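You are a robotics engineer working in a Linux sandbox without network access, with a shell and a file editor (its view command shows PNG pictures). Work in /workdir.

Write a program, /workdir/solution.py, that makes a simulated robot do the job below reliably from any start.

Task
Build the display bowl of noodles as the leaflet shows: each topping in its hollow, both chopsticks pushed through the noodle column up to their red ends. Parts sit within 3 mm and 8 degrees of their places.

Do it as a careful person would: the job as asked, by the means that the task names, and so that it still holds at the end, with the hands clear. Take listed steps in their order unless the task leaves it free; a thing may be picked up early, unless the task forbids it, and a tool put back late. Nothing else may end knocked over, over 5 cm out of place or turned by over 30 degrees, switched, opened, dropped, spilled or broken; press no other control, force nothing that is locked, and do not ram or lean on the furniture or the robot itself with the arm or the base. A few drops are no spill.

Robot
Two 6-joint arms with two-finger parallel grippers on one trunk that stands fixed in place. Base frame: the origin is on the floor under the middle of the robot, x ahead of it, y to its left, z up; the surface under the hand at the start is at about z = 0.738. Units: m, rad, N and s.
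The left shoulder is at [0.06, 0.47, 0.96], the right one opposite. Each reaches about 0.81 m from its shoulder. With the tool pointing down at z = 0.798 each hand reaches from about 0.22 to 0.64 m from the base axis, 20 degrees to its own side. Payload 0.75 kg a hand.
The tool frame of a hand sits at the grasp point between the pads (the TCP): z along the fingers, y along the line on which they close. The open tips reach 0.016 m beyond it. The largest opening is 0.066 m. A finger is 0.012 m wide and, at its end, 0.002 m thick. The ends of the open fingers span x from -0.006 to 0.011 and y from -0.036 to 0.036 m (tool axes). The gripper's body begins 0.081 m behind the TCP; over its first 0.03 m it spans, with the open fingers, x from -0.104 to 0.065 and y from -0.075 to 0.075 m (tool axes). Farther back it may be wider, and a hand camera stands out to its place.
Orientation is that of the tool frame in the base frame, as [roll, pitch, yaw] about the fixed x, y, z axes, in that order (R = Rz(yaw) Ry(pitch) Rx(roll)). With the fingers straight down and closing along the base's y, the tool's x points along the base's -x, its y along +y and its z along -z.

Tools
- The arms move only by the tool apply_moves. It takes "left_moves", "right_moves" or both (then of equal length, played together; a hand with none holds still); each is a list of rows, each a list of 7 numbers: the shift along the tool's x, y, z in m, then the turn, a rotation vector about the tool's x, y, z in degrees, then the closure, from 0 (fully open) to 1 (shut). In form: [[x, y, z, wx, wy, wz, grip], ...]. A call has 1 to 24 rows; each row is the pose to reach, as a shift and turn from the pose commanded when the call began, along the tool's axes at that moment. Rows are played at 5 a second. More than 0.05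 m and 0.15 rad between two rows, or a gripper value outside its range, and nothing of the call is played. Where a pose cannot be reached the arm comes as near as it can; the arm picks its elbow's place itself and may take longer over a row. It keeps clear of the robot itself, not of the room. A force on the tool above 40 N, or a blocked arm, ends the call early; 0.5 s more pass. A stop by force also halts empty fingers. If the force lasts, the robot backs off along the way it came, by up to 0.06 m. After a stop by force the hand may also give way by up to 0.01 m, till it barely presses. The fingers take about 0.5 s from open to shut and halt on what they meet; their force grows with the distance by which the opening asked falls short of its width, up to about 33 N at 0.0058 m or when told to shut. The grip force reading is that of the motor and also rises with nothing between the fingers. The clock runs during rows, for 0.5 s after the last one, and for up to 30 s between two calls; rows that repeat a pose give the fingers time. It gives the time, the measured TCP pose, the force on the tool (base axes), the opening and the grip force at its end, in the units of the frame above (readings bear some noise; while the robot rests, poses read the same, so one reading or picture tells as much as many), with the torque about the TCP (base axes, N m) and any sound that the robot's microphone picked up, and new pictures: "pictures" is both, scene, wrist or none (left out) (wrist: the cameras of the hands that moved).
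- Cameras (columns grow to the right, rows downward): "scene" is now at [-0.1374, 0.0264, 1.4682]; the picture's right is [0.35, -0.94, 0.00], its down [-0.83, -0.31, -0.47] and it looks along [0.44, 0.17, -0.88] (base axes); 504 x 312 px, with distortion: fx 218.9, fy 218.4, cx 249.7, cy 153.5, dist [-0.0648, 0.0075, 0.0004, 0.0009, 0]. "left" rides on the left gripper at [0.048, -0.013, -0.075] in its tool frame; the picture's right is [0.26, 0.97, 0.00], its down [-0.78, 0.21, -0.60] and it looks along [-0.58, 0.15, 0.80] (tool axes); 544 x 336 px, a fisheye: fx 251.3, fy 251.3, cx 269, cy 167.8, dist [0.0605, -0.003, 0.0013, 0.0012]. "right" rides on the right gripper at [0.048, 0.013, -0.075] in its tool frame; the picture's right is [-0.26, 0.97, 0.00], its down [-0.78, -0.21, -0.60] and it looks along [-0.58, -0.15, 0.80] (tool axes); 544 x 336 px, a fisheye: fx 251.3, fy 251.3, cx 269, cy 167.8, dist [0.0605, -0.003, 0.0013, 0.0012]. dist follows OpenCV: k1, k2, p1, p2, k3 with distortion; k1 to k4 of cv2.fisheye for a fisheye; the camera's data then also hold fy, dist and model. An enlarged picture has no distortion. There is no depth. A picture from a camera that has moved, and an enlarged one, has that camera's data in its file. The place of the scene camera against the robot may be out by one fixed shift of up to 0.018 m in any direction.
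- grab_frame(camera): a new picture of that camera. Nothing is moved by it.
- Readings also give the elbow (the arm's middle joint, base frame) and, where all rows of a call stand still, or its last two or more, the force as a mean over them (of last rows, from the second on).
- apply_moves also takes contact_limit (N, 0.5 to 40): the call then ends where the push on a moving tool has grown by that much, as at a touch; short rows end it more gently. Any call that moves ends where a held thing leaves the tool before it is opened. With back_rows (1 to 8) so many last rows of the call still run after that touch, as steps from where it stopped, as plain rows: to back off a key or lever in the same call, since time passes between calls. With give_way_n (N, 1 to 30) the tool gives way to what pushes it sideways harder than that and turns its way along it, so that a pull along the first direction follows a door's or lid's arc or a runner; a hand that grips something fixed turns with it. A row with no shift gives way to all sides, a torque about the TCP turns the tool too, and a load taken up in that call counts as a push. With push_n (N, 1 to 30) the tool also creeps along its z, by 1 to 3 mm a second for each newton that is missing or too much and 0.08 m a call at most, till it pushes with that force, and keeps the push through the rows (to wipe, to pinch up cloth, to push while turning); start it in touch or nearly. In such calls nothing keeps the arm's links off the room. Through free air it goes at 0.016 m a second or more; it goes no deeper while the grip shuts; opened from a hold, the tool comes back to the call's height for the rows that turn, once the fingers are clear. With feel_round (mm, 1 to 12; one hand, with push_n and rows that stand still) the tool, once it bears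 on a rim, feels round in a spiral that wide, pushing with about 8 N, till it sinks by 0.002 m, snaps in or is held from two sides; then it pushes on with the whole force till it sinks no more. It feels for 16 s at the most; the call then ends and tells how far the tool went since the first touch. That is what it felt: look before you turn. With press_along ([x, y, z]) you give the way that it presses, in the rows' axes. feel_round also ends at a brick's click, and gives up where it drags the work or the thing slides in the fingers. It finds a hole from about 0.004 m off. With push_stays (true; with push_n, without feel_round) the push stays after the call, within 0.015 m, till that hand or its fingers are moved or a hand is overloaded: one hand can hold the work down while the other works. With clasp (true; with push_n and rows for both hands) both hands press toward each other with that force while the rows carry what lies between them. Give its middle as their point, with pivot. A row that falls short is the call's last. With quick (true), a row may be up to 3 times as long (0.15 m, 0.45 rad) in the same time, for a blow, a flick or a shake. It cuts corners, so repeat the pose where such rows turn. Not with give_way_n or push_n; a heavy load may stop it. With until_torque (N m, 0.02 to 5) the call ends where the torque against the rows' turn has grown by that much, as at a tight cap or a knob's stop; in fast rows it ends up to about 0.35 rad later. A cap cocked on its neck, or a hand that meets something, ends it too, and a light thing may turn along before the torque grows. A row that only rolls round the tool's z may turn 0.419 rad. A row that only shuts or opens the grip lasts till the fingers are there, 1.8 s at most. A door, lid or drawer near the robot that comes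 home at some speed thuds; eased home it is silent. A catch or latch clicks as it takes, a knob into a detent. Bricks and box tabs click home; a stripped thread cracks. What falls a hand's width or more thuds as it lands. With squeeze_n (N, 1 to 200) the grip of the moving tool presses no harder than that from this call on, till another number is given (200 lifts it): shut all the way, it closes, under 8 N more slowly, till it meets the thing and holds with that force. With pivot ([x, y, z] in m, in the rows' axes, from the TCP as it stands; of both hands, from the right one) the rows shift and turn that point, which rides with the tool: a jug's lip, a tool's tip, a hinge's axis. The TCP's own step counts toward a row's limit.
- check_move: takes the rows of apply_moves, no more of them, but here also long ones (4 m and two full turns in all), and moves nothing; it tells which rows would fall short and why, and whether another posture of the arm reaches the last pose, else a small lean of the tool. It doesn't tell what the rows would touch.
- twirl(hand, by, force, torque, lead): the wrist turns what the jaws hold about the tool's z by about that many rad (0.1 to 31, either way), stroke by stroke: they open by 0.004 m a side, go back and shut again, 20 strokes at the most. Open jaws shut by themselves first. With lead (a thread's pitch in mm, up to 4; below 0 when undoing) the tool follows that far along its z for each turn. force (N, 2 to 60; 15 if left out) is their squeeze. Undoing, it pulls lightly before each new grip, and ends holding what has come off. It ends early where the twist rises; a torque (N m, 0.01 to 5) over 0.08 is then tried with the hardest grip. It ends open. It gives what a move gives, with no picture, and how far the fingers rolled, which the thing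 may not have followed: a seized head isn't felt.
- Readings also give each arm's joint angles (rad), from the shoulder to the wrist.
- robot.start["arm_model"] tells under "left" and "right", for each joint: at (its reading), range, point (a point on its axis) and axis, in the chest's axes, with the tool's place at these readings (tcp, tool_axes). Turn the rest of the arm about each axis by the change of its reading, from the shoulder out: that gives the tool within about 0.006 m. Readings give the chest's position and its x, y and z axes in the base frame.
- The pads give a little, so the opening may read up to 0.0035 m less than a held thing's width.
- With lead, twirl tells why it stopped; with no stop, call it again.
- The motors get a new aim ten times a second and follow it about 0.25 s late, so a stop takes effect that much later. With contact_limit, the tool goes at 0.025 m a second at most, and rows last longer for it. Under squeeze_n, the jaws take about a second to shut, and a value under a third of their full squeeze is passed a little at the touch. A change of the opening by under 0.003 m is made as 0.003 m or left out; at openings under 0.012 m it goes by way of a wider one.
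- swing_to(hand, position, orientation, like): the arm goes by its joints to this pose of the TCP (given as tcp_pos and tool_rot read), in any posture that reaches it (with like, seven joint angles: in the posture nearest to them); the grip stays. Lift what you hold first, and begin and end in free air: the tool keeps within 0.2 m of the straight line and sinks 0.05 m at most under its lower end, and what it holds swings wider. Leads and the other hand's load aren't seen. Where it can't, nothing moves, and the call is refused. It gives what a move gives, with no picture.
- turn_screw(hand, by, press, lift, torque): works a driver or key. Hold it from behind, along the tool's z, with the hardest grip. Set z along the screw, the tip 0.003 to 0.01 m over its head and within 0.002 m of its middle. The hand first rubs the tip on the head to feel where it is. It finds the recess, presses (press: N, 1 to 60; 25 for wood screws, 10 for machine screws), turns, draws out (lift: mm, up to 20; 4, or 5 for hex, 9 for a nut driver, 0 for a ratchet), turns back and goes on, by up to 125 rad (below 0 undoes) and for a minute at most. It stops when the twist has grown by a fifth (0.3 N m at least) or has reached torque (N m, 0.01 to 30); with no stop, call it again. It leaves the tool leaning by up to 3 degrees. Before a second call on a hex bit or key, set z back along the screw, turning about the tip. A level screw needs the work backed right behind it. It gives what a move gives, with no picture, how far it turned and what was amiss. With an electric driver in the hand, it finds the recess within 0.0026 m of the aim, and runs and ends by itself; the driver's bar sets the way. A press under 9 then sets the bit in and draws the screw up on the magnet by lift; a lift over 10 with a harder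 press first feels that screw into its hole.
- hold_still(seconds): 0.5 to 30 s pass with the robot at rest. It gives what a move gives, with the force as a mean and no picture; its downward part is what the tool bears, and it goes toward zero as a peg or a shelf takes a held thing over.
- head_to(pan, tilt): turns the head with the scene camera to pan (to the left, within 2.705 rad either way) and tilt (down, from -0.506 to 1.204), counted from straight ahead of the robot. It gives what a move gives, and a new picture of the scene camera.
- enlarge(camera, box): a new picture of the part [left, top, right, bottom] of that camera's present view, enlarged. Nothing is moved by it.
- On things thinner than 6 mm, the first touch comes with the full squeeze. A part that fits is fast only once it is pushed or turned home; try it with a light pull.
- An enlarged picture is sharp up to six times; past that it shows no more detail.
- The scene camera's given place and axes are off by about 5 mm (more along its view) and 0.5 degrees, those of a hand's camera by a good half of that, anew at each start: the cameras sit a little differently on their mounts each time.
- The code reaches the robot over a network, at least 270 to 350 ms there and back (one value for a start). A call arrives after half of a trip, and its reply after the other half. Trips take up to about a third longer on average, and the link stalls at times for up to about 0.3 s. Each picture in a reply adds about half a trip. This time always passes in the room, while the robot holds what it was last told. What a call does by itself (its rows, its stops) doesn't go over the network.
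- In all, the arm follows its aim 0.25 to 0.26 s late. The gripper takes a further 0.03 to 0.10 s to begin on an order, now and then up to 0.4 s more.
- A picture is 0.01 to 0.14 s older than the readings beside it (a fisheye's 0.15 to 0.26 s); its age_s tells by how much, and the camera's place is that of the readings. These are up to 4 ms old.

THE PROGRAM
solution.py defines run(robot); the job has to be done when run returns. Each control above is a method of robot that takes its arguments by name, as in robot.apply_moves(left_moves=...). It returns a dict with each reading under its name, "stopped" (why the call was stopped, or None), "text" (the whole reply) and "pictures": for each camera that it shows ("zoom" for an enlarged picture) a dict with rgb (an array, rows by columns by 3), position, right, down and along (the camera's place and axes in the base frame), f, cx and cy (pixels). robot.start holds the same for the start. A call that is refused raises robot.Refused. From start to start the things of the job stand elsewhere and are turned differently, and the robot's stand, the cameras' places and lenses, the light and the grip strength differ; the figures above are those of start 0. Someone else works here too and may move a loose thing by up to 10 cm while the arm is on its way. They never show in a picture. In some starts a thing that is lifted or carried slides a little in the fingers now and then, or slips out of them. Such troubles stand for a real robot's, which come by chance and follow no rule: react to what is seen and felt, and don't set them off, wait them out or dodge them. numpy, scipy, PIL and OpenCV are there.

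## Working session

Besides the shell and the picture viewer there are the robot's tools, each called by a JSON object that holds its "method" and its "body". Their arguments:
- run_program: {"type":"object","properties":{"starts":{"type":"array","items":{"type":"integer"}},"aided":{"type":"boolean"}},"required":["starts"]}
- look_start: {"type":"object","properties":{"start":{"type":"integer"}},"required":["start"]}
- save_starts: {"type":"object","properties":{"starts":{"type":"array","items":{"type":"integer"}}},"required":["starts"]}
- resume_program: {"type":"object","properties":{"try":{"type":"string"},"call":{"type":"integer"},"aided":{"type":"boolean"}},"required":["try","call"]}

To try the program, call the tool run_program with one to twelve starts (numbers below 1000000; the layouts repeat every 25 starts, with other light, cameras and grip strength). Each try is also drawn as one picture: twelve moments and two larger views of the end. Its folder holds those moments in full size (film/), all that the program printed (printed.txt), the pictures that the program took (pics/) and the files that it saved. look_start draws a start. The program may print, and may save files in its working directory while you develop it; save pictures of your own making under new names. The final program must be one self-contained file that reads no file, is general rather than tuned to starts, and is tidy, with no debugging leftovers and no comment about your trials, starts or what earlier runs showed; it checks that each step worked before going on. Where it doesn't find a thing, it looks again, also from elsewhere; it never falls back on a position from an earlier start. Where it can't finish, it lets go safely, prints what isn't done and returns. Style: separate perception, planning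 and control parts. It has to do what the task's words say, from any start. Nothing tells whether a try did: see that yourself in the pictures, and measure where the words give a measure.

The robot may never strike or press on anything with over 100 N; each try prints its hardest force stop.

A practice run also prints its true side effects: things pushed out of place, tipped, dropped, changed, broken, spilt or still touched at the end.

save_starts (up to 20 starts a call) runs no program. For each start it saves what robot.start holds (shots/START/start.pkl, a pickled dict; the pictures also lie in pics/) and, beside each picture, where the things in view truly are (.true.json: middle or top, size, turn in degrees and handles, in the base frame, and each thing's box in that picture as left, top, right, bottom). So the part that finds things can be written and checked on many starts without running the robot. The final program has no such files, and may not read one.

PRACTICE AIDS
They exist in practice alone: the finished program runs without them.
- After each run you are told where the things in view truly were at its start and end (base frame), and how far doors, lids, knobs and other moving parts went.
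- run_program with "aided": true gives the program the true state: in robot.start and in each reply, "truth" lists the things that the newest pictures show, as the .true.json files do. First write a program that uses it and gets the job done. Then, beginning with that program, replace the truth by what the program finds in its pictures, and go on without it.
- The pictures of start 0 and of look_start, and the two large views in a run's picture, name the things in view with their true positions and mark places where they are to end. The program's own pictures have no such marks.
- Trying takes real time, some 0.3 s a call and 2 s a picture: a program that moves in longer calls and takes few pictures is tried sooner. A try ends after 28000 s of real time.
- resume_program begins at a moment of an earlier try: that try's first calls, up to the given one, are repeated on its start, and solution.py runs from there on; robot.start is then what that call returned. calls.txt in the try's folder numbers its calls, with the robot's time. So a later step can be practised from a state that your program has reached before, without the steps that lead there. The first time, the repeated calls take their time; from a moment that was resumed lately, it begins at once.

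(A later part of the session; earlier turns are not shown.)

```bash
cd /workdir && cat src/36_table.py src/38_eyes.py
```

```text
# ======================================================================================
# Perception: the table and what lies on it
# ======================================================================================

def disc(radius):
    return cv2.getStructuringElement(cv2.MORPH_ELLIPSE, (2 * radius + 1, 2 * radius + 1))


def regions(mask, least):
    """The connected parts of a mask that have at least so many pixels."""
    _, labels, stats, _ = cv2.connectedComponentsWithStats(mask.astype(np.uint8), connectivity=4)
    return [labels == label for label in np.flatnonzero(stats[1:, cv2.CC_STAT_AREA] >= least) + 1]


def tone_of(colours):
    """Colours as red against green, green against blue, and lightness, all on a log scale."""
    red, green, blue = np.moveaxis(np.log(colours + 10), -1, 0)
    return np.stack([red - green, green - blue, (red + green) / 2], -1)


class TableMap:
    """A view laid flat on the table, a millimetre to the pixel, and where it shows bare table."""
    CORNER = np.array([0.16, -0.72])
    SIZE = (700, 1440)

    def __init__(self, view, height, surely_table, solids=()):
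        self.view, self.height = view, height
        self.points = self.place(np.stack(np.meshgrid(*map(np.arange, self.SIZE)), -1))
        coarse = self.points[::4, ::4]
        pixels = view.project(self.points)
        self.picture = view.colours(pixels, 0.6, True)
        self.valid = (view.framed(pixels) & (self.picture.max(-1) > 2)
                      & (cv2.resize(view.blocked(coarse, 4 * MM).astype(np.float32), self.SIZE) == 0))
        light = np.log(cv2.GaussianBlur(self.picture, (0, 0), 1.0) + 20)
        slope = np.sqrt(sum((cv2.Sobel(light, -1, *way) ** 2).sum(-1) for way in ((1, 0), (0, 1)))) / 8
        tint = light - light.mean(-1, keepdims=True)
        sample = self.valid & (inside_by(surely_table, self.points) > 0) & ~self.shadow(solids, 5)
        if sample.sum() < 3000:
            raise Trouble('the table is not in view')
        plain = self.valid & (slope < 0.012 + 3 * np.median(slope[sample]))
        plain &= light[..., 1] > np.median(light[sample & plain, 1]) - 0.45
        plain &= length(tint - np.median(tint[sample & plain], 0)) < 0.07
        plain = cv2.morphologyEx(plain.astype(np.uint8), cv2.MORPH_OPEN, disc(3))
        self.bare = np.any([np.zeros_like(sample)] + [each for each in regions(plain, 2000)
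                                                      if (each & sample).sum() > 1000], 0)
        weight = self.bare[::4, ::4, None].astype(np.float32)
        total = cv2.GaussianBlur(np.dstack([self.picture[::4, ::4] * weight, weight]), (0, 0), 14)
        total += 1e-4 * total.mean((0, 1)) + 1e-12
        self.ground = cv2.resize(total[..., :3] / total[..., 3:], self.SIZE)
        self.tone = tone_of(np.median(self.picture[self.bare], 0)) * [1, 1, 0]

    def place(self, cells):
        flat = self.CORNER + np.asarray(cells) * MM
        return np.concatenate([flat, np.full(flat.shape[:-1] + (1,), self.height)], -1)

    def cells(self, points):
        """The cells at which the view shows points that lie above the table."""
        eye = self.view.eye
        flat = eye + (points - eye) * ((self.height - eye[2]) / np.minimum(points[..., 2] - eye[2], -MM))[..., None]
        return np.clip(np.round((flat[..., :2] - self.CORNER) / MM), -4000, 4000).astype(np.int32)

    def shadow(self, solids, margin=0):
        """Where the view shows solids."""
        mask = np.zeros(self.valid.shape, np.uint8)
        for solid, pose in solids:
            outline = cv2.convexHull(self.cells(moved(pose, solid.corners)))
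            cv2.fillConvexPoly(mask, outline, 1)
            if margin:
                cv2.polylines(mask, [outline], True, 1, 2 * margin)
        return mask > 0

    def shows_gone(self, thing):
        """Whether bare table shows where a thing is thought to be."""
        shadow = self.shadow(thing.solids)
        return self.bare[shadow].sum() > 0.3 * shadow.sum()

    def outline(self, mask):
        """The convex outline of a mask, on the table."""
        corners = cv2.approxPolyDP(cv2.convexHull(cv2.findNonZero(mask.astype(np.uint8))), 2.0, True)
        return self.place(corners[:, 0])[:, :2]


TONES = {
    FISH: (0.09, 0.0, 0.1), BAMBOO: (0.28, 0.58, 0.08), EGG: (0.1, 0.28, 0.1), PORK: (0.15, 0.15, -0.06),
    CORN: (0.27, 1.4, 0.04), ONION: (-0.33, 0.65, -0.28), MUSHROOM: (0.17, 0.14, -0.52), BUTTER: (0.06, 0.3, 0.26),
    SEAWEED: (0.0, 0.26, -1.1), COLUMN: (0.16, 0.72, 0.05), CHOPSTICK: (1.1, 0.35, -0.5),
    RACK: (0.17, 0.27, 0.07), REST: (0.23, 0.32, 0.05)}
FLAT_AXES = np.eye(3)[:2]
ON_TABLE = np.array([10 * MM, 10 * MM, 1 * MM, 0.3 * DEG, 0.3 * DEG, 20 * DEG])


def lying_poses(kind, height, step):
    """The poses in which a kind may stand, at the table's origin, with its rim moved by a step."""
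    count = max(2, round(2 * np.pi / kind.looks * kind.radius / step))
    return [flat_pose(0, 0, height + kind.rest, k * 2 * np.pi / kind.looks / count) for k in range(count)]


class Finder:
    """Finds things on the table: by their colour and outline first, and then by their edges."""

    def __init__(self, chart, scene, from_near):
        self.chart, self.scene = chart, scene
        self.mistaken = [] if from_near else scene.mistaken
        board = [thing for thing in scene.loose if thing.kind is LEAFLET]
        self.shown = chart.valid & ~chart.shadow(scene.solids(scene.loose), 1)
        self.behind = chart.shadow([each for thing in board for each in thing.solids], 3)
        self.behind |= inside_by(scene.top, chart.points) < -40 * MM * from_near
        self.colours = np.maximum(chart.picture / chart.ground, 0)
        tone = tone_of(150 * self.colours) - tone_of(np.full(3, 150))
        shade = (length(tone[..., :2]) < 0.06) & (tone[..., 2] > -0.7) & (tone[..., 2] < 0.03)
        self.filled = cv2.morphologyEx((~chart.bare & ~shade).astype(np.uint8), cv2.MORPH_CLOSE, disc(2)) > 0
        self.filled &= self.shown
        for thing in scene.loose:
            if thing not in board:
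                self.account_for(thing)

    def account_for(self, thing):
        """Masks a known thing, but not the places in a holder where a missing part may be."""
        shadow = self.chart.shadow(thing.solids, 1)
        held, slots = HOLDERS.get(thing.kind, (None, []))
        if held and self.scene.missing(held) > 0:
            shadow &= ~self.chart.shadow([each for slot in slots for each in Thing(held, thing.pose @ slot).solids], 3)
        self.shown &= ~shadow
        self.filled &= self.shown

    def cells(self, points, shifts):
        cells = self.chart.cells(points + shifts[:, None])
        return np.clip(cells, 0, np.array(self.chart.SIZE) - 1) @ [1, self.chart.SIZE[0]]

    def look_at(self, kind, pose, shifts):
        """The mean tone of a kind at many shifts, and the shares of it that are filled and shown."""
        cells = self.cells(moved(pose, kind.shape.filling), shifts)
        shown = self.shown.ravel()[cells]
        count = np.maximum(shown.sum(1), 1)
        mean = np.einsum('sn,snk->sk', shown.astype(np.float32), self.colours.reshape(-1, 3)[cells]) / count[:, None]
        tone = tone_of(150 * mean) - tone_of(np.full(3, 150)) + self.scene.tone
        return tone, self.filled.ravel()[cells].sum(1) / count, shown.mean(1)

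    def likeness(self, kind, pose, shifts):
        """How well a kind's colour and outline suit the picture at many shifts."""
        tone, filled, shown = self.look_at(kind, pose, shifts)
        wanted = np.array(TONES[kind])
        off = (tone - wanted) / (np.array([0.1, 0.11, 0.22]) + np.array([0.2, 0.35, 0.1]) * length(wanted))
        around = moved(pose, kind.shape.middle + at_height(ring(kind.shape.radius + 7 * MM), 0))
        crowded = self.filled.ravel()[self.cells(around, shifts)].mean(1) * (kind in TOPPINGS)
        return np.exp(-0.5 * (off ** 2).sum(1)) * filled ** 3 * np.clip(2.5 * shown - 0.9, 0, 1) * (1 - 0.9 * crowded)

    def candidates(self, kind, count):
        """The best fits, with their scores, near the spots that look most like a kind."""
        stride = int(np.clip(np.ptp(kind.outline, axis=0).min() / 6, 3, 8))
        chosen = (self.filled & ~self.behind)[::stride, ::stride]
        spots = self.chart.points[::stride, ::stride][chosen]
        if not len(spots):
            return []
        eye = self.chart.view.eye
        poses = lying_poses(kind, self.scene.table, 9 * MM + kind.radius / 20)
        middles = [moved(pose, kind.shape.filling.mean(0) * [1, 1, 0.6]) for pose in poses]
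        shifts = [eye + (spots - eye) * (eye[2] - at[2]) / (eye[2] - self.scene.table) - at for at in middles]
        scores = np.array([self.likeness(kind, *each) for each in zip(poses, shifts)])
        found = []
        while len(found) < count and scores.max() > 0.1:
            best, spot = np.unravel_index(scores.argmax(), scores.shape)
            near = length(spots - spots[spot]) < np.clip(1.2 * kind.radius, 20 * MM, 40 * MM)
            likely = np.flatnonzero(scores[:, near].max(1) > 0.45 * scores[best, spot])
            starts = [shifted(poses[k], np.average(shifts[k][near], 0, scores[k, near] ** 8)) for k in likely]
            found.append(self.refined(kind, starts))
            covered = self.chart.shadow(found[-1][1].solids, 6)[::stride, ::stride][chosen]
            scores[:, near | covered] = 0
        return found

    def hinted(self, kind):
        """Fits where a holder has to stand for what it holds, or the other way round."""
        poses = []
        for (holder, (held, slots)), thing in itertools.product(HOLDERS.items(), self.scene.loose):
            if (kind, thing.kind) in ((holder, held), (held, holder)):
                poses += [thing.pose @ (slot if kind is held else inverse(slot)) for slot in slots]
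        return [self.refined(kind, [pose]) for pose in poses]

    def refined(self, kind, starts):
        view, shape = self.chart.view, kind.shape
        hidden = self.scene.screen(Thing(kind, starts[0]), 30 * MM)
        if kind not in TOPPINGS:
            turns = [flat_pose(0, 0, 0, k * (3.3 * MM / kind.radius + 0.017)) for k in (-1, 0, 1)]
            starts = [start @ pose_of(shape.middle) @ each @ pose_of(-shape.middle) for start in starts for each in turns]
        shifts = shift_grid(6 * MM + 0.25 * min(shape.radius, 50 * MM), 1.5 * MM, FLAT_AXES)
        fit = search_edges([view], shape, starts, shifts, 1.2 * MM, ON_TABLE, hidden, 2 if kind in TOPPINGS else 3)
        own = [(solid, fit.pose) for solid in shape.solids]
        around = self.chart.shadow(own, 7) & ~self.chart.shadow(own, 3) & self.shown
        clear = 1 - self.filled[around].sum() / (around.sum() + 1) * (kind in TOPPINGS)
        score = fit.support * self.likeness(kind, fit.pose, np.zeros((1, 3)))[0] ** 0.2 * (0.6 + 0.4 * clear)
        thing = Thing(kind, fit.pose)
        return score * all(length(each.middle - thing.middle) > 10 * MM for each in self.mistaken if each.kind is kind), thing

    def find(self):
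        """Adds the missing things to the scene: the tall and the large first, and the surest first."""
        holders, standing = (RACK, REST), (COLUMN, SEAWEED, CHOPSTICK)
        for kinds, least in ((standing, 0.5), (holders, 0.45), (TOPPINGS, 0.55), (KINDS, 0.45), (KINDS + holders, 0.36)):
            found = [each for kind in kinds if self.scene.missing(kind) > 0
                     for each in self.candidates(kind, self.scene.missing(kind) + 4)]
            found += [(1.3 * score, thing) for kind in kinds if self.scene.missing(kind) > 0
                      for score, thing in self.hinted(kind)]
            for score, thing in sorted(found, key=lambda pair: -pair[0]):
                shadow = self.chart.shadow(thing.solids)
                if score > least and self.scene.missing(thing.kind) > 0 and self.filled[shadow].mean() > 0.3:
                    self.scene.loose.append(thing)
                    self.account_for(thing)


def update_scene(scene, chart, from_near=False):
    """Strikes the things that a chart shows to be gone, adds those that it shows, and notes what stays unseen."""
    scene.loose = [thing for thing in scene.loose if thing.kind is LEAFLET or not chart.shows_gone(thing)]
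    Finder(chart, scene, from_near).find()
    columns, rows = np.clip(chart.cells(scene.unseen), 0, np.array(chart.SIZE) - 1).T
    unseen = cv2.dilate(chart.bare.astype(np.uint8), disc(3))[rows, columns] == 0
    unseen &= np.min([thing.distance(scene.unseen) for thing in scene.loose], 0) > 12 * MM
    scene.unseen = scene.unseen[unseen & (length(scene.unseen[:, :2] - scene.bowl[:2, 3]) > BOWL_RADIUS - 15 * MM)]




# ======================================================================================
# Perception: taking pictures with the head and with the hands
# ======================================================================================

def box_around(whole, points, aspect, least):
    """The box of a given aspect, within a view, that shows points."""
    pixels = whole.project(points)
    low, high = pixels.min(0), pixels.max(0)
    width = min(max(high[0] - low[0], (high[1] - low[1]) * aspect, least), whole.size[0], whole.size[1] * aspect)
    size = np.array([width, width / aspect]).astype(int)
    corner = np.clip((low + high - size) / 2, 0, whole.size - size).astype(int)
    return [*corner.tolist(), *(corner + size).tolist()]


def bounds(shape, pose, margin):
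    return moved(pose, box_corners(shape.corners.min(0) - margin, shape.corners.max(0) + margin))


def across_sight(view, point):
    """Two axes across the line of sight to a point."""
    first = unit(np.cross(point - view.eye, view.pose[:3, 1]))
    return np.array([first, unit(np.cross(point - view.eye, first))])


def fingertips(opening, signs=(1, -1)):
    return Shape([finger(sign, opening, FINGER_SECTIONS[:2]) for sign in signs])


def fit_fingertips(view, opening):
    """Where a view in the tool frame shows the fingertips; the support is that of the worse one."""
    def root(pose):
        return lambda _, points: moved(inverse(pose), points)[:, 2] < -11 * MM

    starts = [pose_of(unit(PAD - view.eye) * deeper * MM) for deeper in range(-14, 15, 2)]
    shifts = shift_grid(10 * MM, 0.7 * MM, across_sight(view, PAD))
    start = max(starts, key=lambda pose: edge_scores(view, fingertips(opening), pose, shifts, 0.6 * MM, root(pose)).max())
    leeway = np.r_[np.full(3, 3 * MM), np.full(3, 0.3 * DEG)]
    pose = search_edges([view], fingertips(opening), [start], shifts, 0.6 * MM, leeway, root(start)).pose
    return Fit(pose, min(agreement(view, fingertips(opening, [sign]), pose, root(pose)) for sign in (1, -1)))


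def find_seated(views, seat, home, hidden):
    """The fit of a part within the play of its seat."""
    rocking = seat.rocking
    tilts = shift_grid(rocking, rocking / 3, FLAT_AXES) if rocking > 1 * DEG else np.zeros((1, 3))
    starts = [home @ pose_of(rotation=turn(tilt)) for tilt in tilts]
    leeway = np.r_[np.full(3, 0.5 * MM), rocking / 2, rocking / 2, 2 * DEG]
    return search_edges(views, seat.kind.shape, starts, shift_grid(1 * MM, 0.5 * MM, FLAT_AXES), 0.5 * MM, leeway, hidden)


def shows_seated(view, scene, seat):
    """Whether a view shows a part where it was seated."""
    thing = Thing(seat.kind, scene.bowl @ scene.seated[seat])
    others = replace(scene, seated={each: pose for each, pose in scene.seated.items() if each is not seat})
    return find_seated([view], seat, thing.pose, others.screen(thing)).support > 0.45


def find_column(view, scene, things=()):
    """The pose of the column, which leans in its socket when it is pushed."""
    def fit(tilts):
        leeway = np.r_[np.full(3, 0.5 * MM), np.full(3, 1 * DEG)]
        return search_edges([view], COLUMN.shape, [home @ leaning(COLUMN, tilt) for tilt in tilts],
                            shift_grid(0.5 * MM, 0.5 * MM, FLAT_AXES), 0.6 * MM, leeway, hidden)

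    home = scene.bowl @ SOCKET.home
    others = [thing for thing in scene.in_bowl() + list(things) if thing.kind is not COLUMN]
    solids = [(BOWL_SOLIDS[0], scene.bowl)] + [each for thing in others for each in thing.solids]
    hidden = in_the_way(solids, home[:3, 3], COLUMN.height)
    tilts = shift_grid(6 * DEG, 0.5 * DEG, FLAT_AXES)
    sideways = np.abs(tilts[:, 0]) > 2.2 * DEG
    best = fit(tilts[~sideways]).unless(fit(tilts[sideways]))
    if best.support < 0.4:
        raise Trouble('the noodle column does not stand in its socket')
    return best.pose


def find_threaded(view, scene, home):
    """The fit of a chopstick that lies in the column with its red end drooping, at its home or short of it."""
    hole, fits = pose_of((-18 * MM, 0, 0)), []
    leeway = np.r_[3 * MM, 0.5 * MM, 0.5 * MM, 1 * DEG, 0.2 * DEG, 1 * DEG]
    hidden = scene.screen(Thing(CHOPSTICK, home), 60 * MM)
    for yaw in np.arange(-3, 3.1, 0.75) * DEG:
        start = home @ hole @ pose_of(rotation=turn([0, 1.6 * DEG, yaw])) @ inverse(hole)
        shifts = np.outer(np.arange(-2, 50, 0.5) * MM, start[:3, 0])
        fits.append(search_edges([view], CHOPSTICK.shape, [start], shifts, 0.6 * MM, leeway, hidden))
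    return max(fits, key=lambda fit: fit.support)


def find_askew(views, thing, hidden):
    """The fit of a thing that may lie tilted and a little off, from two views or more."""
    shape, middle = thing.kind.shape, pose_of(thing.kind.shape.middle)
    step = min(3 * MM / shape.radius, 8 * DEG)
    starts = [thing.pose @ middle @ pose_of(rotation=turn(tilt)) @ inverse(middle) for tilt in shift_grid(2 * step, step, FLAT_AXES)]
    leeway = np.r_[np.full(3, 5 * MM), np.full(3, 5 * DEG)]
    return search_edges(views, shape, starts, shift_grid(7 * MM, 1 * MM, np.eye(3)), 0.8 * MM, leeway, hidden, pivot=middle)


class Head:
    """Looks over the table with the head camera, which stays where it is first turned."""
    ASPECT = 126 / 78
    BOWL_LEEWAY = np.r_[50 * MM, 50 * MM, 0.5 * MM, 0.1 * DEG, 0.1 * DEG, 10 * DEG]

    def __init__(self, robot):
        self.robot, self.lens = robot, robot.start['pictures']['scene']
        self.pose = None
        self.noodles = None

    def whole(self):
        return View(self.robot.grab_frame(camera='scene')['pictures']['scene'], self.pose)

    def enlarged(self, box):
        return self.robot.enlarge(camera='scene', box=box)['pictures']['zoom']

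    def look(self, points, solids=()):
        """An enlarged view of points, past the solids of a hand."""
        box = box_around(View(self.lens, self.pose), points, self.ASPECT, 60)
        blockers = [Hull(moved(inverse(self.pose) @ pose, solid.corners)) for solid, pose in solids]
        return View(self.enlarged(box), self.pose, blockers)

    def first_look(self):
        """Finds the empty bowl, levels the camera by it and maps its surface; gives the scene."""
        for pan, tilt in ((0.0, 0.85), (0.0, 0.95), (0.2, 0.8), (-0.2, 0.8)):
            self.robot.head_to(pan=pan, tilt=tilt)
            self.robot.hold_still(seconds=0.5)
            whole = self.whole()
            rough = spot_empty_bowl(whole, 0.81).pose
            halves = [rough[:3, 3] + at_height(rectangle(0.16, 0.26) + [x, 0], 0) for x in (-0.05, 0.05)]
            views = [View(self.enlarged(box_around(whole, half, self.ASPECT, 60)), whole.pose) for half in halves]
            fit = fit_empty_bowl(views, rough)
            if fit.support > 0.3:
                break
        else:
            raise Trouble('the bowl is not to be seen')
        self.noodles = Noodles(views, fit.pose)
        bowl = flat_pose(*fit.pose[:3, 3], yaw_of(fit.pose))
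        self.pose = bowl @ inverse(fit.pose) @ whole.pose
        return Scene(bowl[2, 3] - SURFACE_HEIGHT, bowl)

    def table_view(self, whole, table):
        """A sharp view of all the table within the arms' reach."""
        tiles = []
        for near, far, side, high in ((0.17, 0.46, 0.66, 0.02), (0.42, 0.78, 0.62, 0.13)):
            pixels = whole.project(box_corners((near, -side, table), (far, side, table + high)))
            low, high = np.maximum(pixels.min(0), 0), np.minimum(pixels.max(0), whole.size)
            height = max(78, high[1] - low[1] - 10)
            width = height * self.ASPECT
            top = np.clip((low[1] + high[1] - height) / 2, 0, whole.size[1] - height)
            for left in np.linspace(low[0], high[0] - width, int(np.ceil((high[0] - low[0] - 8) / (width - 8)))):
                tiles.append(self.enlarged([int(left), int(top), int(left + width), int(top + height)]))
        return mosaic(whole, tiles)

    def track_bowl(self, view, scene, guess, reach, things=()):
        """Notes where a view shows the bowl, past some things; tells whether it does."""
        fit = self.noodles.locate(view, guess, self.BOWL_LEEWAY, reach, replace(scene, bowl=guess).cover(view, things))
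        if fit.support >= 25:
            scene.move_bowl(fit.pose)
        return fit.support >= 25

    def find_bowl(self, scene, whole=None):
        """Finds the bowl again, by its rim and then by its noodles."""
        whole = whole or self.whole()
        for reach in (0.0, 0.16):
            near = scene.bowl
            if reach:
                near = search_edges([whole], RIM, [near], shift_grid(reach, 4 * MM, FLAT_AXES), 3 * MM, self.BOWL_LEEWAY).pose
            view = self.look(moved(near, at_height(ring(BOWL_RADIUS + 15 * MM), 0)))
            if (self.track_bowl(view, scene, near, 8 * MM)
                    or self.track_bowl(view, scene, self.noodles.spot(view, near, 50 * MM).pose, 8 * MM)):
                return view
        raise Trouble('the bowl is not to be seen')

    def survey(self, scene):
        """Brings the scene up to date with all that the head can see."""
        whole = self.whole()
        if scene.top is not None:
            self.find_bowl(scene, whole)
        chart = TableMap(self.table_view(whole, scene.table), scene.table, rectangle(0.3, 0.7) + [0.47, scene.bowl[1, 3]])
        if scene.top is None:
            scene.top, scene.tone = chart.outline(chart.bare), chart.tone
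            poses = [flat_pose(0.78, scene.bowl[1, 3], scene.table, yaw * DEG) for yaw in range(-20, 21, 4)]
            leeway = np.r_[20 * MM, 20 * MM, 1 * MM, 0.1 * DEG, 0.1 * DEG, 6 * DEG]
            board = search_edges([whole], LEAFLET.shape, poses, shift_grid(0.24, 8 * MM, FLAT_AXES), 5 * MM, leeway)
            scene.loose.append(Thing(LEAFLET, board.pose))
        spots = chart.points[::10, ::10].reshape(-1, 3)
        in_reach = np.min([length((spots - SHOULDER[side])[:, :2]) for side in SIDES], 0) < 0.75
        scene.unseen = spots[in_reach & (inside_by(scene.top, spots) > -30 * MM)]
        update_scene(scene, chart)


class HandEye:
    """Looks at things with a hand's camera."""

    def __init__(self, robot, arm):
        self.robot, self.arm = robot, arm
        self.lens = robot.start['pictures'][arm.side]

    def look(self, points, least=70):
        """An enlarged view of points."""
        model = self.arm.model
        pose = model.camera(self.arm.joints)
        picture = self.robot.enlarge(camera=self.arm.side, box=box_around(View(self.lens, pose), points, 1.0, least))
        back = inverse(model.mount)
        blockers = [Hull(moved(back, hull.corners)) for hull in fingers(self.arm.opening)]
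        return View(picture['pictures']['zoom'], pose, blockers)

    def find_fingers(self):
        """Corrects the camera's place on the hand by where it shows the fingertips."""
        model, opening = self.arm.model, self.arm.opening
        view = self.look(bounds(fingertips(opening), self.arm.tool, 9 * MM))
        view.pose, view.blockers = model.mount, []
        fit = fit_fingertips(view, opening)
        if fit.support > 0.65:
            model.mount = inverse(fit.pose) @ model.mount
        return fit.support > 0.65

    def sighting(self, view, seen, known, error):
        return Sighting(self.arm.side, self.arm.joints, inverse(view.pose) @ seen, known, np.array(error))

    def find_bowl(self, view, noodles, scene, reach, held=(), level=False):
        """The bowl's pose by its noodles, or None; once the arm is known, so are the bowl's height and level."""
        leeway = np.r_[np.full(3, reach), np.full(3, 1 * DEG + 1.5 * reach)]
        if level:
            leeway[2:5] = 0.8 * MM, 0.3 * DEG, 0.3 * DEG
        fit = noodles.locate(view, scene.bowl, leeway, reach, scene.cover(view, held))
        return fit if fit.support >= 14 else None

    def find_standing(self, view, thing, scene, reach):
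        """The fit of a thing that stands within a reach of where it is thought to be."""
        kind, shape = thing.kind, thing.kind.shape
        hidden = scene.screen(thing, reach)
        leeway = np.r_[reach, reach, 4 * MM, 0.7 * DEG, 0.7 * DEG, 15 * DEG]
        step = 2.5 * MM / kind.radius
        turns = [thing.pose @ pose_of(shape.middle) @ flat_pose(0, 0, 0, k * step) @ pose_of(-shape.middle) for k in (-1, 0, 1)]
        starts = [shifted(pose, unit(thing.middle - view.eye) * deeper) for pose in turns for deeper in (-6 * MM, 0, 6 * MM)]
        across = across_sight(view, thing.middle)
        fit = search_edges([view], shape, starts, shift_grid(reach, 1 * MM, across), 0.8 * MM, leeway, hidden)
        if kind in TOPPINGS:
            yaws = np.arange(0, 2 * np.pi / kind.looks, 1.2 * MM / kind.radius)
            turned = search_edges([view], shape, [fit.pose @ flat_pose(0, 0, 0, yaw) for yaw in yaws],
                                  shift_grid(1.5 * MM, 0.5 * MM, across), 0.4 * MM, leeway, hidden)
            fit = max(fit, turned, key=lambda each: each.support)
        return fit

    def find_held(self, views, kind, pose, reach, hidden=None):
        """The fit of a part between the fingers, where it can shift along the pads and swivel."""
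        def fit(swivels, reach):
            starts = [pad @ pose_of(rotation=about(1, angle)) @ inverse(pad) @ pose for angle in swivels]
            leeway = np.r_[reach, 1 * MM, reach, 1 * DEG, 2 * DEG, 2 * DEG]
            shifts = shift_grid(reach, 0.7 * MM, pad[:3, [0, 2]].T)
            return search_edges(views, kind.shape, starts, shifts, 0.6 * MM, leeway, hidden, pivot=inverse(pose) @ pad)

        pad, step = self.arm.tool @ pose_of(PAD), min(2 * MM / kind.shape.radius, 4 * DEG)
        best = fit([0], reach).unless(fit(np.arange(-4, 5) * step, reach + 2 * MM))
        return best if best.support > 0.65 else best.unless(fit(np.arange(-24 * DEG, 25 * DEG, step), 12 * MM))
```

```bash
cd /workdir && cat src/40_room.py src/42_transfers.py src/44_strokes.py src/46_entries.py
```

```text
# ======================================================================================
# Planning: room to move in
# ======================================================================================

class Relief:
    """The heights of solids on a square grid, with each solid widened by a margin."""

    def __init__(self, solids, floor, middle, half, step, margin):
        self.corner, self.step = np.asarray(middle)[:2] - half, step
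        run = np.arange(int(2 * half / step) + 1) * step
        self.heights = np.full((len(run), len(run)), float(floor))
        for solid, pose in solids:
            corners = moved(pose, solid.corners)
            low = np.clip((corners.min(0)[:2] - margin - self.corner) / step, 0, len(run)).astype(int)
            high = np.clip((corners.max(0)[:2] + margin - self.corner) / step + 2, 0, len(run)).astype(int)
            if (high <= low).any():
                continue
            planes = solid.planes @ inverse(pose)
            x, y = self.corner[0] + run[low[0]:high[0], None, None], self.corner[1] + run[low[1]:high[1], None]
            room = margin * length(planes[:, :2]) - planes[:, 3] - x * planes[:, 0] - y * planes[:, 1]
            up = planes[:, 2] > -1e-6
            top = (room[..., up] / np.maximum(planes[up, 2], 1e-6)).min(-1)
            bottom = (room[..., ~up] / planes[~up, 2]).max(-1)
            window = self.heights[low[0]:high[0], low[1]:high[1]]
            np.maximum(window, np.where(top > bottom, np.minimum(top, corners[:, 2].max()), floor), out=window)

    def over(self, points):
        """How high the solids stand over points."""
        cells = np.clip((points[..., :2] - self.corner) / self.step + 0.5, 0, len(self.heights) - 1).astype(int)
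        return self.heights[cells[..., 0], cells[..., 1]] - points[..., 2]

    def lift(self, poses, points):
        """How far points that ride with each of many poses have to rise to clear the solids."""
        return self.over(points @ np.swapaxes(poses[..., :3, :3], -1, -2) + poses[..., None, :3, 3]).max(-1)


def table_relief(scene, margin, bowl=True):
    return Relief(scene.solids(bowl=bowl), scene.table, (0.4, 0.0), 0.9, 4 * MM, margin)


@lru_cache(maxsize=None)
def fingertip_points(opening_in_mm):
    return skin(fingers(opening_in_mm * MM)[::2], 3.5 * MM)


@lru_cache(maxsize=None)
def hand_points(side, opening_in_mm):
    return skin(fingers(opening_in_mm * MM)[1::2] + hand_body(side), 18 * MM)


def travel_path(model, start, goal, relief, points, gap):
    """Joint angles that take the points up, over all that is in the way, and down to a goal."""
    end = model.joints(goal)
    share = np.linspace(0, 1, 60)
    tools = model.tool(start + (end - start) * share[:, None])
    direct = tools[0, 2, 3] + (tools[-1, 2, 3] - tools[0, 2, 3]) * share
    heights = np.maximum(tools[:, 2, 3] + relief.lift(tools, points) + gap, direct)
    heights = np.minimum(np.maximum.accumulate(heights), np.maximum.accumulate(heights[::-1])[::-1])
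    run = np.r_[0, np.cumsum(length(np.diff(tools[:, :2, 3], axis=0)))]
    heights = (heights - 0.8 * np.maximum(np.abs(run[:, None] - run) - 20 * MM, 0)).max(1)
    heights = np.r_[np.linspace(direct[0], heights[0], 10), heights, np.linspace(heights[-1], direct[-1], 10)]
    tools = np.concatenate([tools[[0] * 10], tools, tools[[-1] * 10]])
    tools[:, 2, 3] = heights
    return np.clip(np.unwrap(model.joints(tools), axis=0), np.minimum(JOINT_LOW, start), np.maximum(JOINT_HIGH, start))


def viewpoints(model, relief, target, gap):
    """Tool poses from which a hand's camera looks down at a target, the handiest first."""
    toward = target - SHOULDER[model.side]
    azimuth = np.arctan2(toward[1], toward[0])
    tools = []
    for aside, lean, roll, far in itertools.product((-0.9, 0, 0.9), (-0.45, -0.2, 0.05, 0.3), np.arange(-2.7, 2.8, 0.45),
                                                    (0.19, 0.24, 0.3, 0.37)):
        tool = tool_pose((0, 0, 0), azimuth + aside, lean, roll)
        camera = tool @ model.mount
        if camera[2, 2] < -0.62:
            tools.append((shifted(tool, target - far * camera[:3, 2] - camera[:3, 3]), 14 * far + 4 * camera[2, 2]))
    tools, costs = map(np.array, zip(*tools))
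    costs += posture_costs(model, tools)
    points = np.vstack([hand_points(model.side, 66), fingertip_points(66)[::9]])
    costs[relief.lift(tools, points) > -gap] = np.inf
    sights = target + np.linspace(0.1, 1, 12)[:, None, None] * ((tools @ model.mount)[:, :3, 3] - target)
    costs += 4 * (relief.over(sights) > 0).any(0)
    order = np.argsort(costs)[:np.isfinite(costs).sum()]
    return tools[order], costs[order]


def second_viewpoint(model, relief, tool, target):
    """A tool pose near a given one from which the hand's camera sees a target from another side."""
    way = unit((tool @ model.mount)[:3, 3] - target)
    tools = np.array([pose_of(target, turn(22 * DEG * unit(np.cross(way, side)))) @ shifted(tool, way * back - target)
                      for side in at_height(ring(1, 12), 0) for back in (0, 20 * MM, 50 * MM)])
    eyes = (tools @ model.mount)[:, :3, 3] - target
    lifts = np.maximum(relief.lift(tools, np.vstack([hand_points(model.side, 50), fingertip_points(30)[::5]])), 0)
    costs = np.minimum(posture_costs(model, tools), 50) + 300 * lifts + 10 * length(eyes) - 3 * unit(eyes)[:, 2]
    return shifted(tools, UP * lifts[:, None])[costs.argmin()]


def varied_viewpoints(model, relief, target, count):
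    """Viewpoints that differ as much as they can in each joint."""
    tools, costs = viewpoints(model, relief, target, 55 * MM)
    joints = model.joints(tools) * [2, 2, 2, 2, 2, 0.7]
    chosen = [0] if len(tools) else []
    while 0 < len(chosen) < min(count, len(tools)):
        chosen.append(np.argmax(length(joints[:, None] - joints[chosen]).min(1) - 0.4 * costs))
    return tools[chosen]
# ======================================================================================
# Planning: which hand takes a part, and how
# ======================================================================================

PITCHES = np.arange(-50, 51, 10) * DEG
PLATFORM_EDGE = 0.215


@dataclass
class Hold:
    """The tool's pose in a part's frame, the part's width between the fingers, and a cost."""
    tool: np.ndarray
    width: float
    cost: float = 0.0


@dataclass
class Transfer:
    """A part's way to a goal, which is in a seat or else on the table."""
    side: str
    thing: Thing
    hold: Hold
    opening: float
    goal: np.ndarray
    seat: Seat
    cost: float


@lru_cache(maxsize=None)
def holds_of(kind):
    holds = []
    for direction, half_turn, pitch in itertools.product(kind.grips, (0, np.pi), PITCHES):
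        across = heading(direction)
        spans = kind.outline @ across[:2] * MM
        point = np.array([kind.grip_at[0], 0, kind.grip_at[1] + 4 * MM * abs(np.sin(pitch)) * (kind in TOPPINGS)])
        point += across * ((spans.min() + spans.max()) / 2 - point @ across)
        rotation = about(2, direction + half_turn - np.pi / 2) @ about(1, np.pi + pitch)
        by_its_ends = kind in (EGG, BAMBOO) and direction == 0
        holds.append(Hold(pose_of(point, rotation) @ pose_of(-PAD), np.ptp(spans), 1.5 * by_its_ends))
    return holds


def release_opening(width):
    return max(width + 4 * MM, 13 * MM)


def posture_costs(model, tools):
    """How awkward tool poses are for an arm; infinite where it cannot take them."""
    joints = model.joints(tools)
    slack = np.minimum(joints - JOINT_LOW, JOINT_HIGH - joints)
    read = forward(model.side, joints)
    from_shoulder = length(read[..., :2, 3] - SHOULDER[model.side][:2])
    camera_down = -(tools[..., :3, :3] @ unit(PAD - model.mount[:3, 3]))[..., 2]
    costs = (np.clip(1 - slack / [0.3, 0.15, 0.5, 0.3, 0.25, 0.2], 0, 1) ** 2).sum(-1) * 3
    costs += 4 * (1 + tools[..., 2, 2]) + 3 * np.clip(0.85 - camera_down, 0, 1) + 0.3 * joints[..., 3] ** 2
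    costs += np.clip((0.23 - from_shoulder) / 0.03, 0, 3) + np.clip((PLATFORM_EDGE + 0.01 - read[..., 0, 3]) / 0.02, 0, 2)
    return np.where(slack.min(-1) > 0.02, costs, np.inf)


def free_spots(scene, side, thing):
    """Two spots on the table, handy for an arm and apart from each other, with room for a part."""
    spots = np.array(list(itertools.product(np.arange(0.27, 0.62, 0.015), np.arange(-0.6, 0.61, 0.015))))
    rooms = [inside_by(scene.top, spots)] + [each.distance(spots) for each in scene.loose if each is not thing]
    rooms += [length(spots - middle) - BOWL_RADIUS - 30 * MM for middle in [scene.bowl[:2, 3], *scene.bowl_way]]
    room = np.min(rooms, 0) - thing.kind.radius
    costs = np.clip(60 * MM - room, 0, None) / (12 * MM) + length(spots - thing.pose[:2, 3]) / 0.25
    costs += ((length(spots - SHOULDER[side][:2]) - 0.39) / 0.08) ** 2 + np.where(room < 22 * MM, np.inf, 0)
    first = costs.argmin()
    second = (costs + 100 * (length(spots - spots[first]) < 0.1)).argmin()
    return [spots[index] for index in (first, second) if np.isfinite(costs[index])]


class Planner:
    """Weighs the ways of moving parts, in the scene as it is known when the planner is made."""
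    FINGER_MARGINS = (6 * MM, 3.5 * MM, 1.5 * MM)
    TIGHTNESS = np.array([0.0, 0.7, 2.5, np.inf])
    SEAT_WEIGHT = 1.5
    DETOUR = 5.0

    def __init__(self, scene, models):
        self.scene, self.models = scene, models
        self._reliefs = {}

    def reliefs(self, thing, middle):
        key = (thing, *np.round(middle[:2], 3))
        if key not in self._reliefs:
            solids, floor = self.scene.solids([thing]), self.scene.table
            self._reliefs[key] = [Relief(solids, floor, middle, 0.26, 4 * MM, 9 * MM)] + [
                Relief(solids, floor, middle, 0.07, 1 * MM, margin) for margin in self.FINGER_MARGINS]
        return self._reliefs[key]

    def costs(self, side, thing, poses, openings, approach):
        """The cost of each hold of a part at each of some poses that lie at one spot."""
        model = self.models[side]
        tools = np.asarray(poses)[:, None] @ np.array([hold.tool for hold in holds_of(thing.kind)])
        costs = np.maximum(posture_costs(model, tools), 0.5 * posture_costs(model, shifted(tools, approach)))
        if np.isinf(costs).all():
            return costs
        coarse, *fine = self.reliefs(thing, (tools[..., :3, :3] @ PAD + tools[..., :3, 3]).mean((0, 1)))
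        sizes = np.broadcast_to(np.round(np.asarray(openings) / MM).astype(int), costs.shape)
        for size in np.unique(sizes):
            chosen = (sizes == size) & np.isfinite(costs)
            _, first, back = np.unique(np.round(tools[chosen], 5) + 0.0, True, True, axis=0)
            distinct = tools[chosen][first]
            touching = sum(relief.lift(distinct, fingertip_points(size)) > -1.5 * MM for relief in fine)
            low = np.clip(coarse.lift(distinct, hand_points(side, size)) / (12 * MM) + 1.4, 0, None)
            costs[chosen] += (self.TIGHTNESS[touching] + np.where(low < 1, low, np.inf))[back.ravel()]
        return costs

    def pick_costs(self, side, thing, poses):
        """The cost of each hold of a part at each of some poses, and how far to open for it."""
        holds = holds_of(thing.kind)
        wide, narrow = ([min(hold.width + more, FULL_OPENING) for hold in holds] for more in (16 * MM, 9 * MM))
        roomy, tight = (self.costs(side, thing, poses, each, UP * thing.kind.hover) for each in (wide, narrow))
        return np.minimum(roomy, tight + 1) + [hold.cost for hold in holds], np.where(roomy < tight + 1, wide, narrow)

    def seat_costs(self, side, thing, seat):
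        """The poses in which a part fills a seat, and the cost of each hold at each of them."""
        home, holds = self.scene.host_of(seat) @ seat.home, holds_of(seat.kind)
        poses = [home @ flat_pose(0, 0, 0, k * 2 * np.pi / seat.kind.turns) for k in range(seat.kind.turns)]
        approach = home[:3, :3] @ seat.way * (seat.depth + 20 * MM)
        costs = self.costs(side, thing, poses, [release_opening(hold.width) for hold in holds], approach)
        cameras = np.array([hold.tool for hold in holds]) @ self.models[side].mount
        in_sight = (unit(seat.lead - cameras[:, :3, 3]) * cameras[:, :3, 2]).sum(1) > np.cos(31 * DEG)
        if seat.kind is CHOPSTICK:
            in_sight &= cameras[:, :3, 2] @ -seat.way > 0.85
        return poses, self.SEAT_WEIGHT * np.where(in_sight, costs, np.inf)

    def transfers(self, thing, seats, sides=SIDES):
        """The ways of taking a part to one of some seats or, with none given, aside; the best first.

        Where no hold suits both ends, the part is put down on the way to be taken anew.
        """
        found, holds = [], holds_of(thing.kind)
        for side in sides:
            (picks,), (openings,) = self.pick_costs(side, thing, [thing.pose])
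            if np.isinf(picks).all():
                continue
            ends = [(seat, *self.seat_costs(side, thing, seat)) for seat in seats]
            onward = np.min([costs.min(0) for _, _, costs in ends] or [np.zeros(len(holds))], 0)
            if not seats or (picks + onward).min() > picks.min() + onward.min() + self.DETOUR:
                ends += [(None, *end) for end in self.stops(side, thing, onward)]
            for seat, poses, costs in ends:
                totals = picks + costs.min(0)
                found += [Transfer(side, thing, holds[k], openings[k], poses[costs[:, k].argmin()], seat, totals[k])
                          for k in np.flatnonzero(np.isfinite(totals))]
        return sorted(found, key=lambda transfer: transfer.cost)

    def stops(self, side, thing, onward):
        """Poses on the table, and the cost of each hold there with that of the best way onward."""
        for spot in free_spots(self.scene, side, thing) if thing.kind.stands_free else []:
            poses = [flat_pose(*spot, self.scene.table, k * np.pi / 8) for k in range(16)]
            costs, _ = self.pick_costs(side, thing, poses)
            yield poses, costs + (costs + onward).min(1, keepdims=True) + self.DETOUR
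# ======================================================================================
# Planning: drawing the bowl by its rim to where both hands reach into it
# ======================================================================================

HANDY_SPOT = np.array([0.35, 0.03])
HANDY_YAW = -82 * DEG
RIM_GRIP = np.array([131 * MM, 0.0, 6 * MM])
RIM_WIDTH = 8 * MM
RIM_OPENING = 26 * MM
PIVOT_BEHIND = 26 * MM


@dataclass
class Stroke:
    """The poses that the bowl passes while a hand holds it, and that hand's pose in the bowl's frame."""
    side: str
    tool: np.ndarray
    poses: np.ndarray


def in_bowls_way(scene, goal):
    """The loose things that lie in the bowl's way to a goal, or too near to it there."""
    way = np.linspace(scene.bowl[:2, 3], goal, 8)
    return [thing for thing in scene.loose if thing.distance(way).min() < BOWL_RADIUS + 5 * MM
            or thing.distance(goal) < BOWL_RADIUS + 40 * MM]


def bowl_goal(scene):
    """The spot nearest to the handiest one where the bowl stands safely and clear of the holders."""
    spots = HANDY_SPOT + shift_grid(0.2, 5 * MM, np.eye(2))
    room = np.min([inside_by(scene.top, spots) - 85 * MM] + [
        thing.distance(spots) - BOWL_RADIUS - 25 * MM for thing in scene.loose if not thing.kind.stands_free], 0)
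    return spots[(length(spots - HANDY_SPOT) - 10 * np.minimum(room, 0)).argmin()]


def bowl_misses(poses, goal):
    """How far poses of the bowl are from a goal; under 1 is near enough."""
    yaws = np.arctan2(poses[..., 1, 0], poses[..., 0, 0])
    return np.hypot(length(poses[..., :2, 3] - goal) / (20 * MM), wrap(yaws - HANDY_YAW) / (22 * DEG))


def stroke_poses(bowl, grips, turns, pulls):
    """The bowl's poses along strokes. Held at its rim, it follows like a cart on two wheels."""
    turned = turns[:, None] * np.linspace(0, 1, 9)
    toward = heading(yaw_of(bowl) + grips[:, None] + turned)
    rolled = np.cumsum(np.pad(toward[:, 1:] + toward[:, :-1], ((0, 0), (1, 0), (0, 0))), 1) / 16
    poses = np.tile(bowl, turned.shape + (1, 1))
    poses[..., :3, :3] = about(2, yaw_of(bowl) + turned)
    return shifted(poses, pulls[:, None, None] * rolled + PIVOT_BEHIND * (toward - toward[:, :1]))


def bowl_room(scene, spots):
    """How far the bowl at spots is from the table's edge and from touching anything."""
    rooms = [inside_by(scene.top, spots) - 60 * MM]
    for thing in scene.loose:
        height = (thing.corners[:, 2].max() - scene.table) / MM
        rooms.append(thing.distance(spots) - np.interp(height + 10, *BOWL_PROFILE.T[::-1]) * MM)
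    return np.min(rooms, 0)


def next_stroke(scene, models, goal):
    """The stroke that brings the bowl nearest to a goal, or None where none brings it nearer."""
    grips, turns, pulls = np.array(list(itertools.product(
        np.arange(0, 360, 12) * DEG, np.arange(-100, 101, 10) * DEG, np.arange(-45, 166, 15) * MM))).T
    poses = stroke_poses(scene.bowl, grips, turns, pulls)
    room = bowl_room(scene, poses[..., :2, 3])
    gains = bowl_misses(scene.bowl, goal) - bowl_misses(poses[:, -1], goal) + np.minimum(pulls, 0) / (60 * MM)
    useful = (gains > 0.25) & (room.min(1) >= np.minimum(room[:, 0], 15 * MM) - 1e-6)
    grips, poses, gains = grips[useful], poses[useful], gains[useful]
    around = np.tile(np.eye(4), (len(grips), 1, 1))
    around[:, :3, :3] = about(2, grips)
    relief, best, most = table_relief(scene, 10 * MM, bowl=False), None, -np.inf
    own = Relief([each for thing in scene.in_bowl() for each in thing.solids], scene.table, scene.bowl[:3, 3], 0.3, 2 * MM, 4 * MM)
    for side, half_turn, pitch in itertools.product(SIDES, (-0.5 * np.pi, 0.5 * np.pi), (0, -25 * DEG, 25 * DEG)):
        model = models[side]
        hold = pose_of(RIM_GRIP + UP * 3 * MM * abs(np.sin(pitch)), about(2, half_turn) @ about(1, np.pi + pitch))
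        holds = around @ hold @ pose_of(-PAD)
        tools = poses[:, ::2] @ holds[:, None]
        smooth = np.abs(np.diff(model.joints(tools), axis=1)).max((1, 2), initial=0) < 1
        merits = np.where(smooth, gains - 0.5 * posture_costs(model, tools).max(1), -np.inf)
        points = np.vstack([hand_points(side, round(RIM_OPENING / MM)), fingertip_points(round(RIM_OPENING / MM))])
        for index in np.argsort(-merits)[:200]:
            if merits[index] > most and max(relief.lift(tools[index], points).max(), own.lift(tools[index, 0], points)) < 0:
                best, most = Stroke(side, holds[index], poses[index]), merits[index]
    return best
# ======================================================================================
# Planning: the last millimetres into a hollow or a hole
# ======================================================================================

COLUMN_LEAN = 4 * DEG


def entry_poses(seat, outward, attempt):
    """Poses about a hollow's mouth that dip a part's low side in, draw it to the wall and set it upright."""
    kind = seat.kind
    low = outward[:2] * (-1) ** attempt
    low = np.sign(low) if len(kind.outline) <= 8 else unit(low)
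    slope = np.clip(unit(low) * 1.2 / np.abs(kind.outline).max(0), -0.06, 0.06)
    stages = [(-1.2, 4.5, 1), (-1.2, 1.5, 1), (-1.2, -1, 1), (-1.2, -2.5, 1), (1.0, -2.5, 1), (2.5, -2.5, 1), (-0.5, -3, 1),
              (2.0, -3.5, 1), (1.5, -4.5, 0.5), (0.5, -6, 0), (0, -8, 0)]
    return [pose_of(np.r_[low * ahead, height] * MM, turn(np.r_[-slope[1], slope[0], 0] * share)) for ahead, height, share in stages]


def is_threaded(seat, column, stick):
    """Whether a chopstick lies in a hole of the column."""
    pose = inverse(column @ seat.mouth) @ stick
    return pose[0, 3] < 0 and pose[0, 0] > 0.98 and length(pose[1:3, 3]) < 6 * MM


def probing_poses(seat, column, attempt):
    """A chopstick's poses just before and just inside its hole, about the column's home."""
    aside = (0, 1, -1)[attempt % 3] * np.array([0, -0.9, 1.2]) * MM + UP * 0.5 * MM
    if tilt_of(column) < 0.7 * DEG:
        hole = moved(seat.mouth, seat.lead)
        aside += moved(column, hole) - hole
    return [shifted(seat.at(depth * MM), aside) for depth in (-3, 4.5)]


def threading_poses(seat, depth, stalls):
    """A chopstick's poses for its next step, about the column's home.

    The least push leans the column against its socket, and the chopstick binds unless it
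    follows the leaning hole. Where it has stalled, it is worked round on its way.
    """
    goal = min(depth + (5 if stalls else 12) * MM, seat.depth + (3 + stalls) * MM)
    hole, poses = pose_of(UP * seat.mouth[2, 3]), []
    for share in np.arange(1, 13) / 12 if stalls else [1]:
        now = depth + (goal - depth) * share
        lean = COLUMN_LEAN * np.clip(now / (35 * MM), 0, 1)
        wiggle = 1.5 * DEG * np.sin(np.pi * share) * np.roll(heading(4 * np.pi * share), 1)
        poses.append(leaning(COLUMN, [0, -lean, 0]) @ hole @ pose_of(rotation=turn(wiggle)) @ inverse(hole) @ seat.at(now))
    return poses
```

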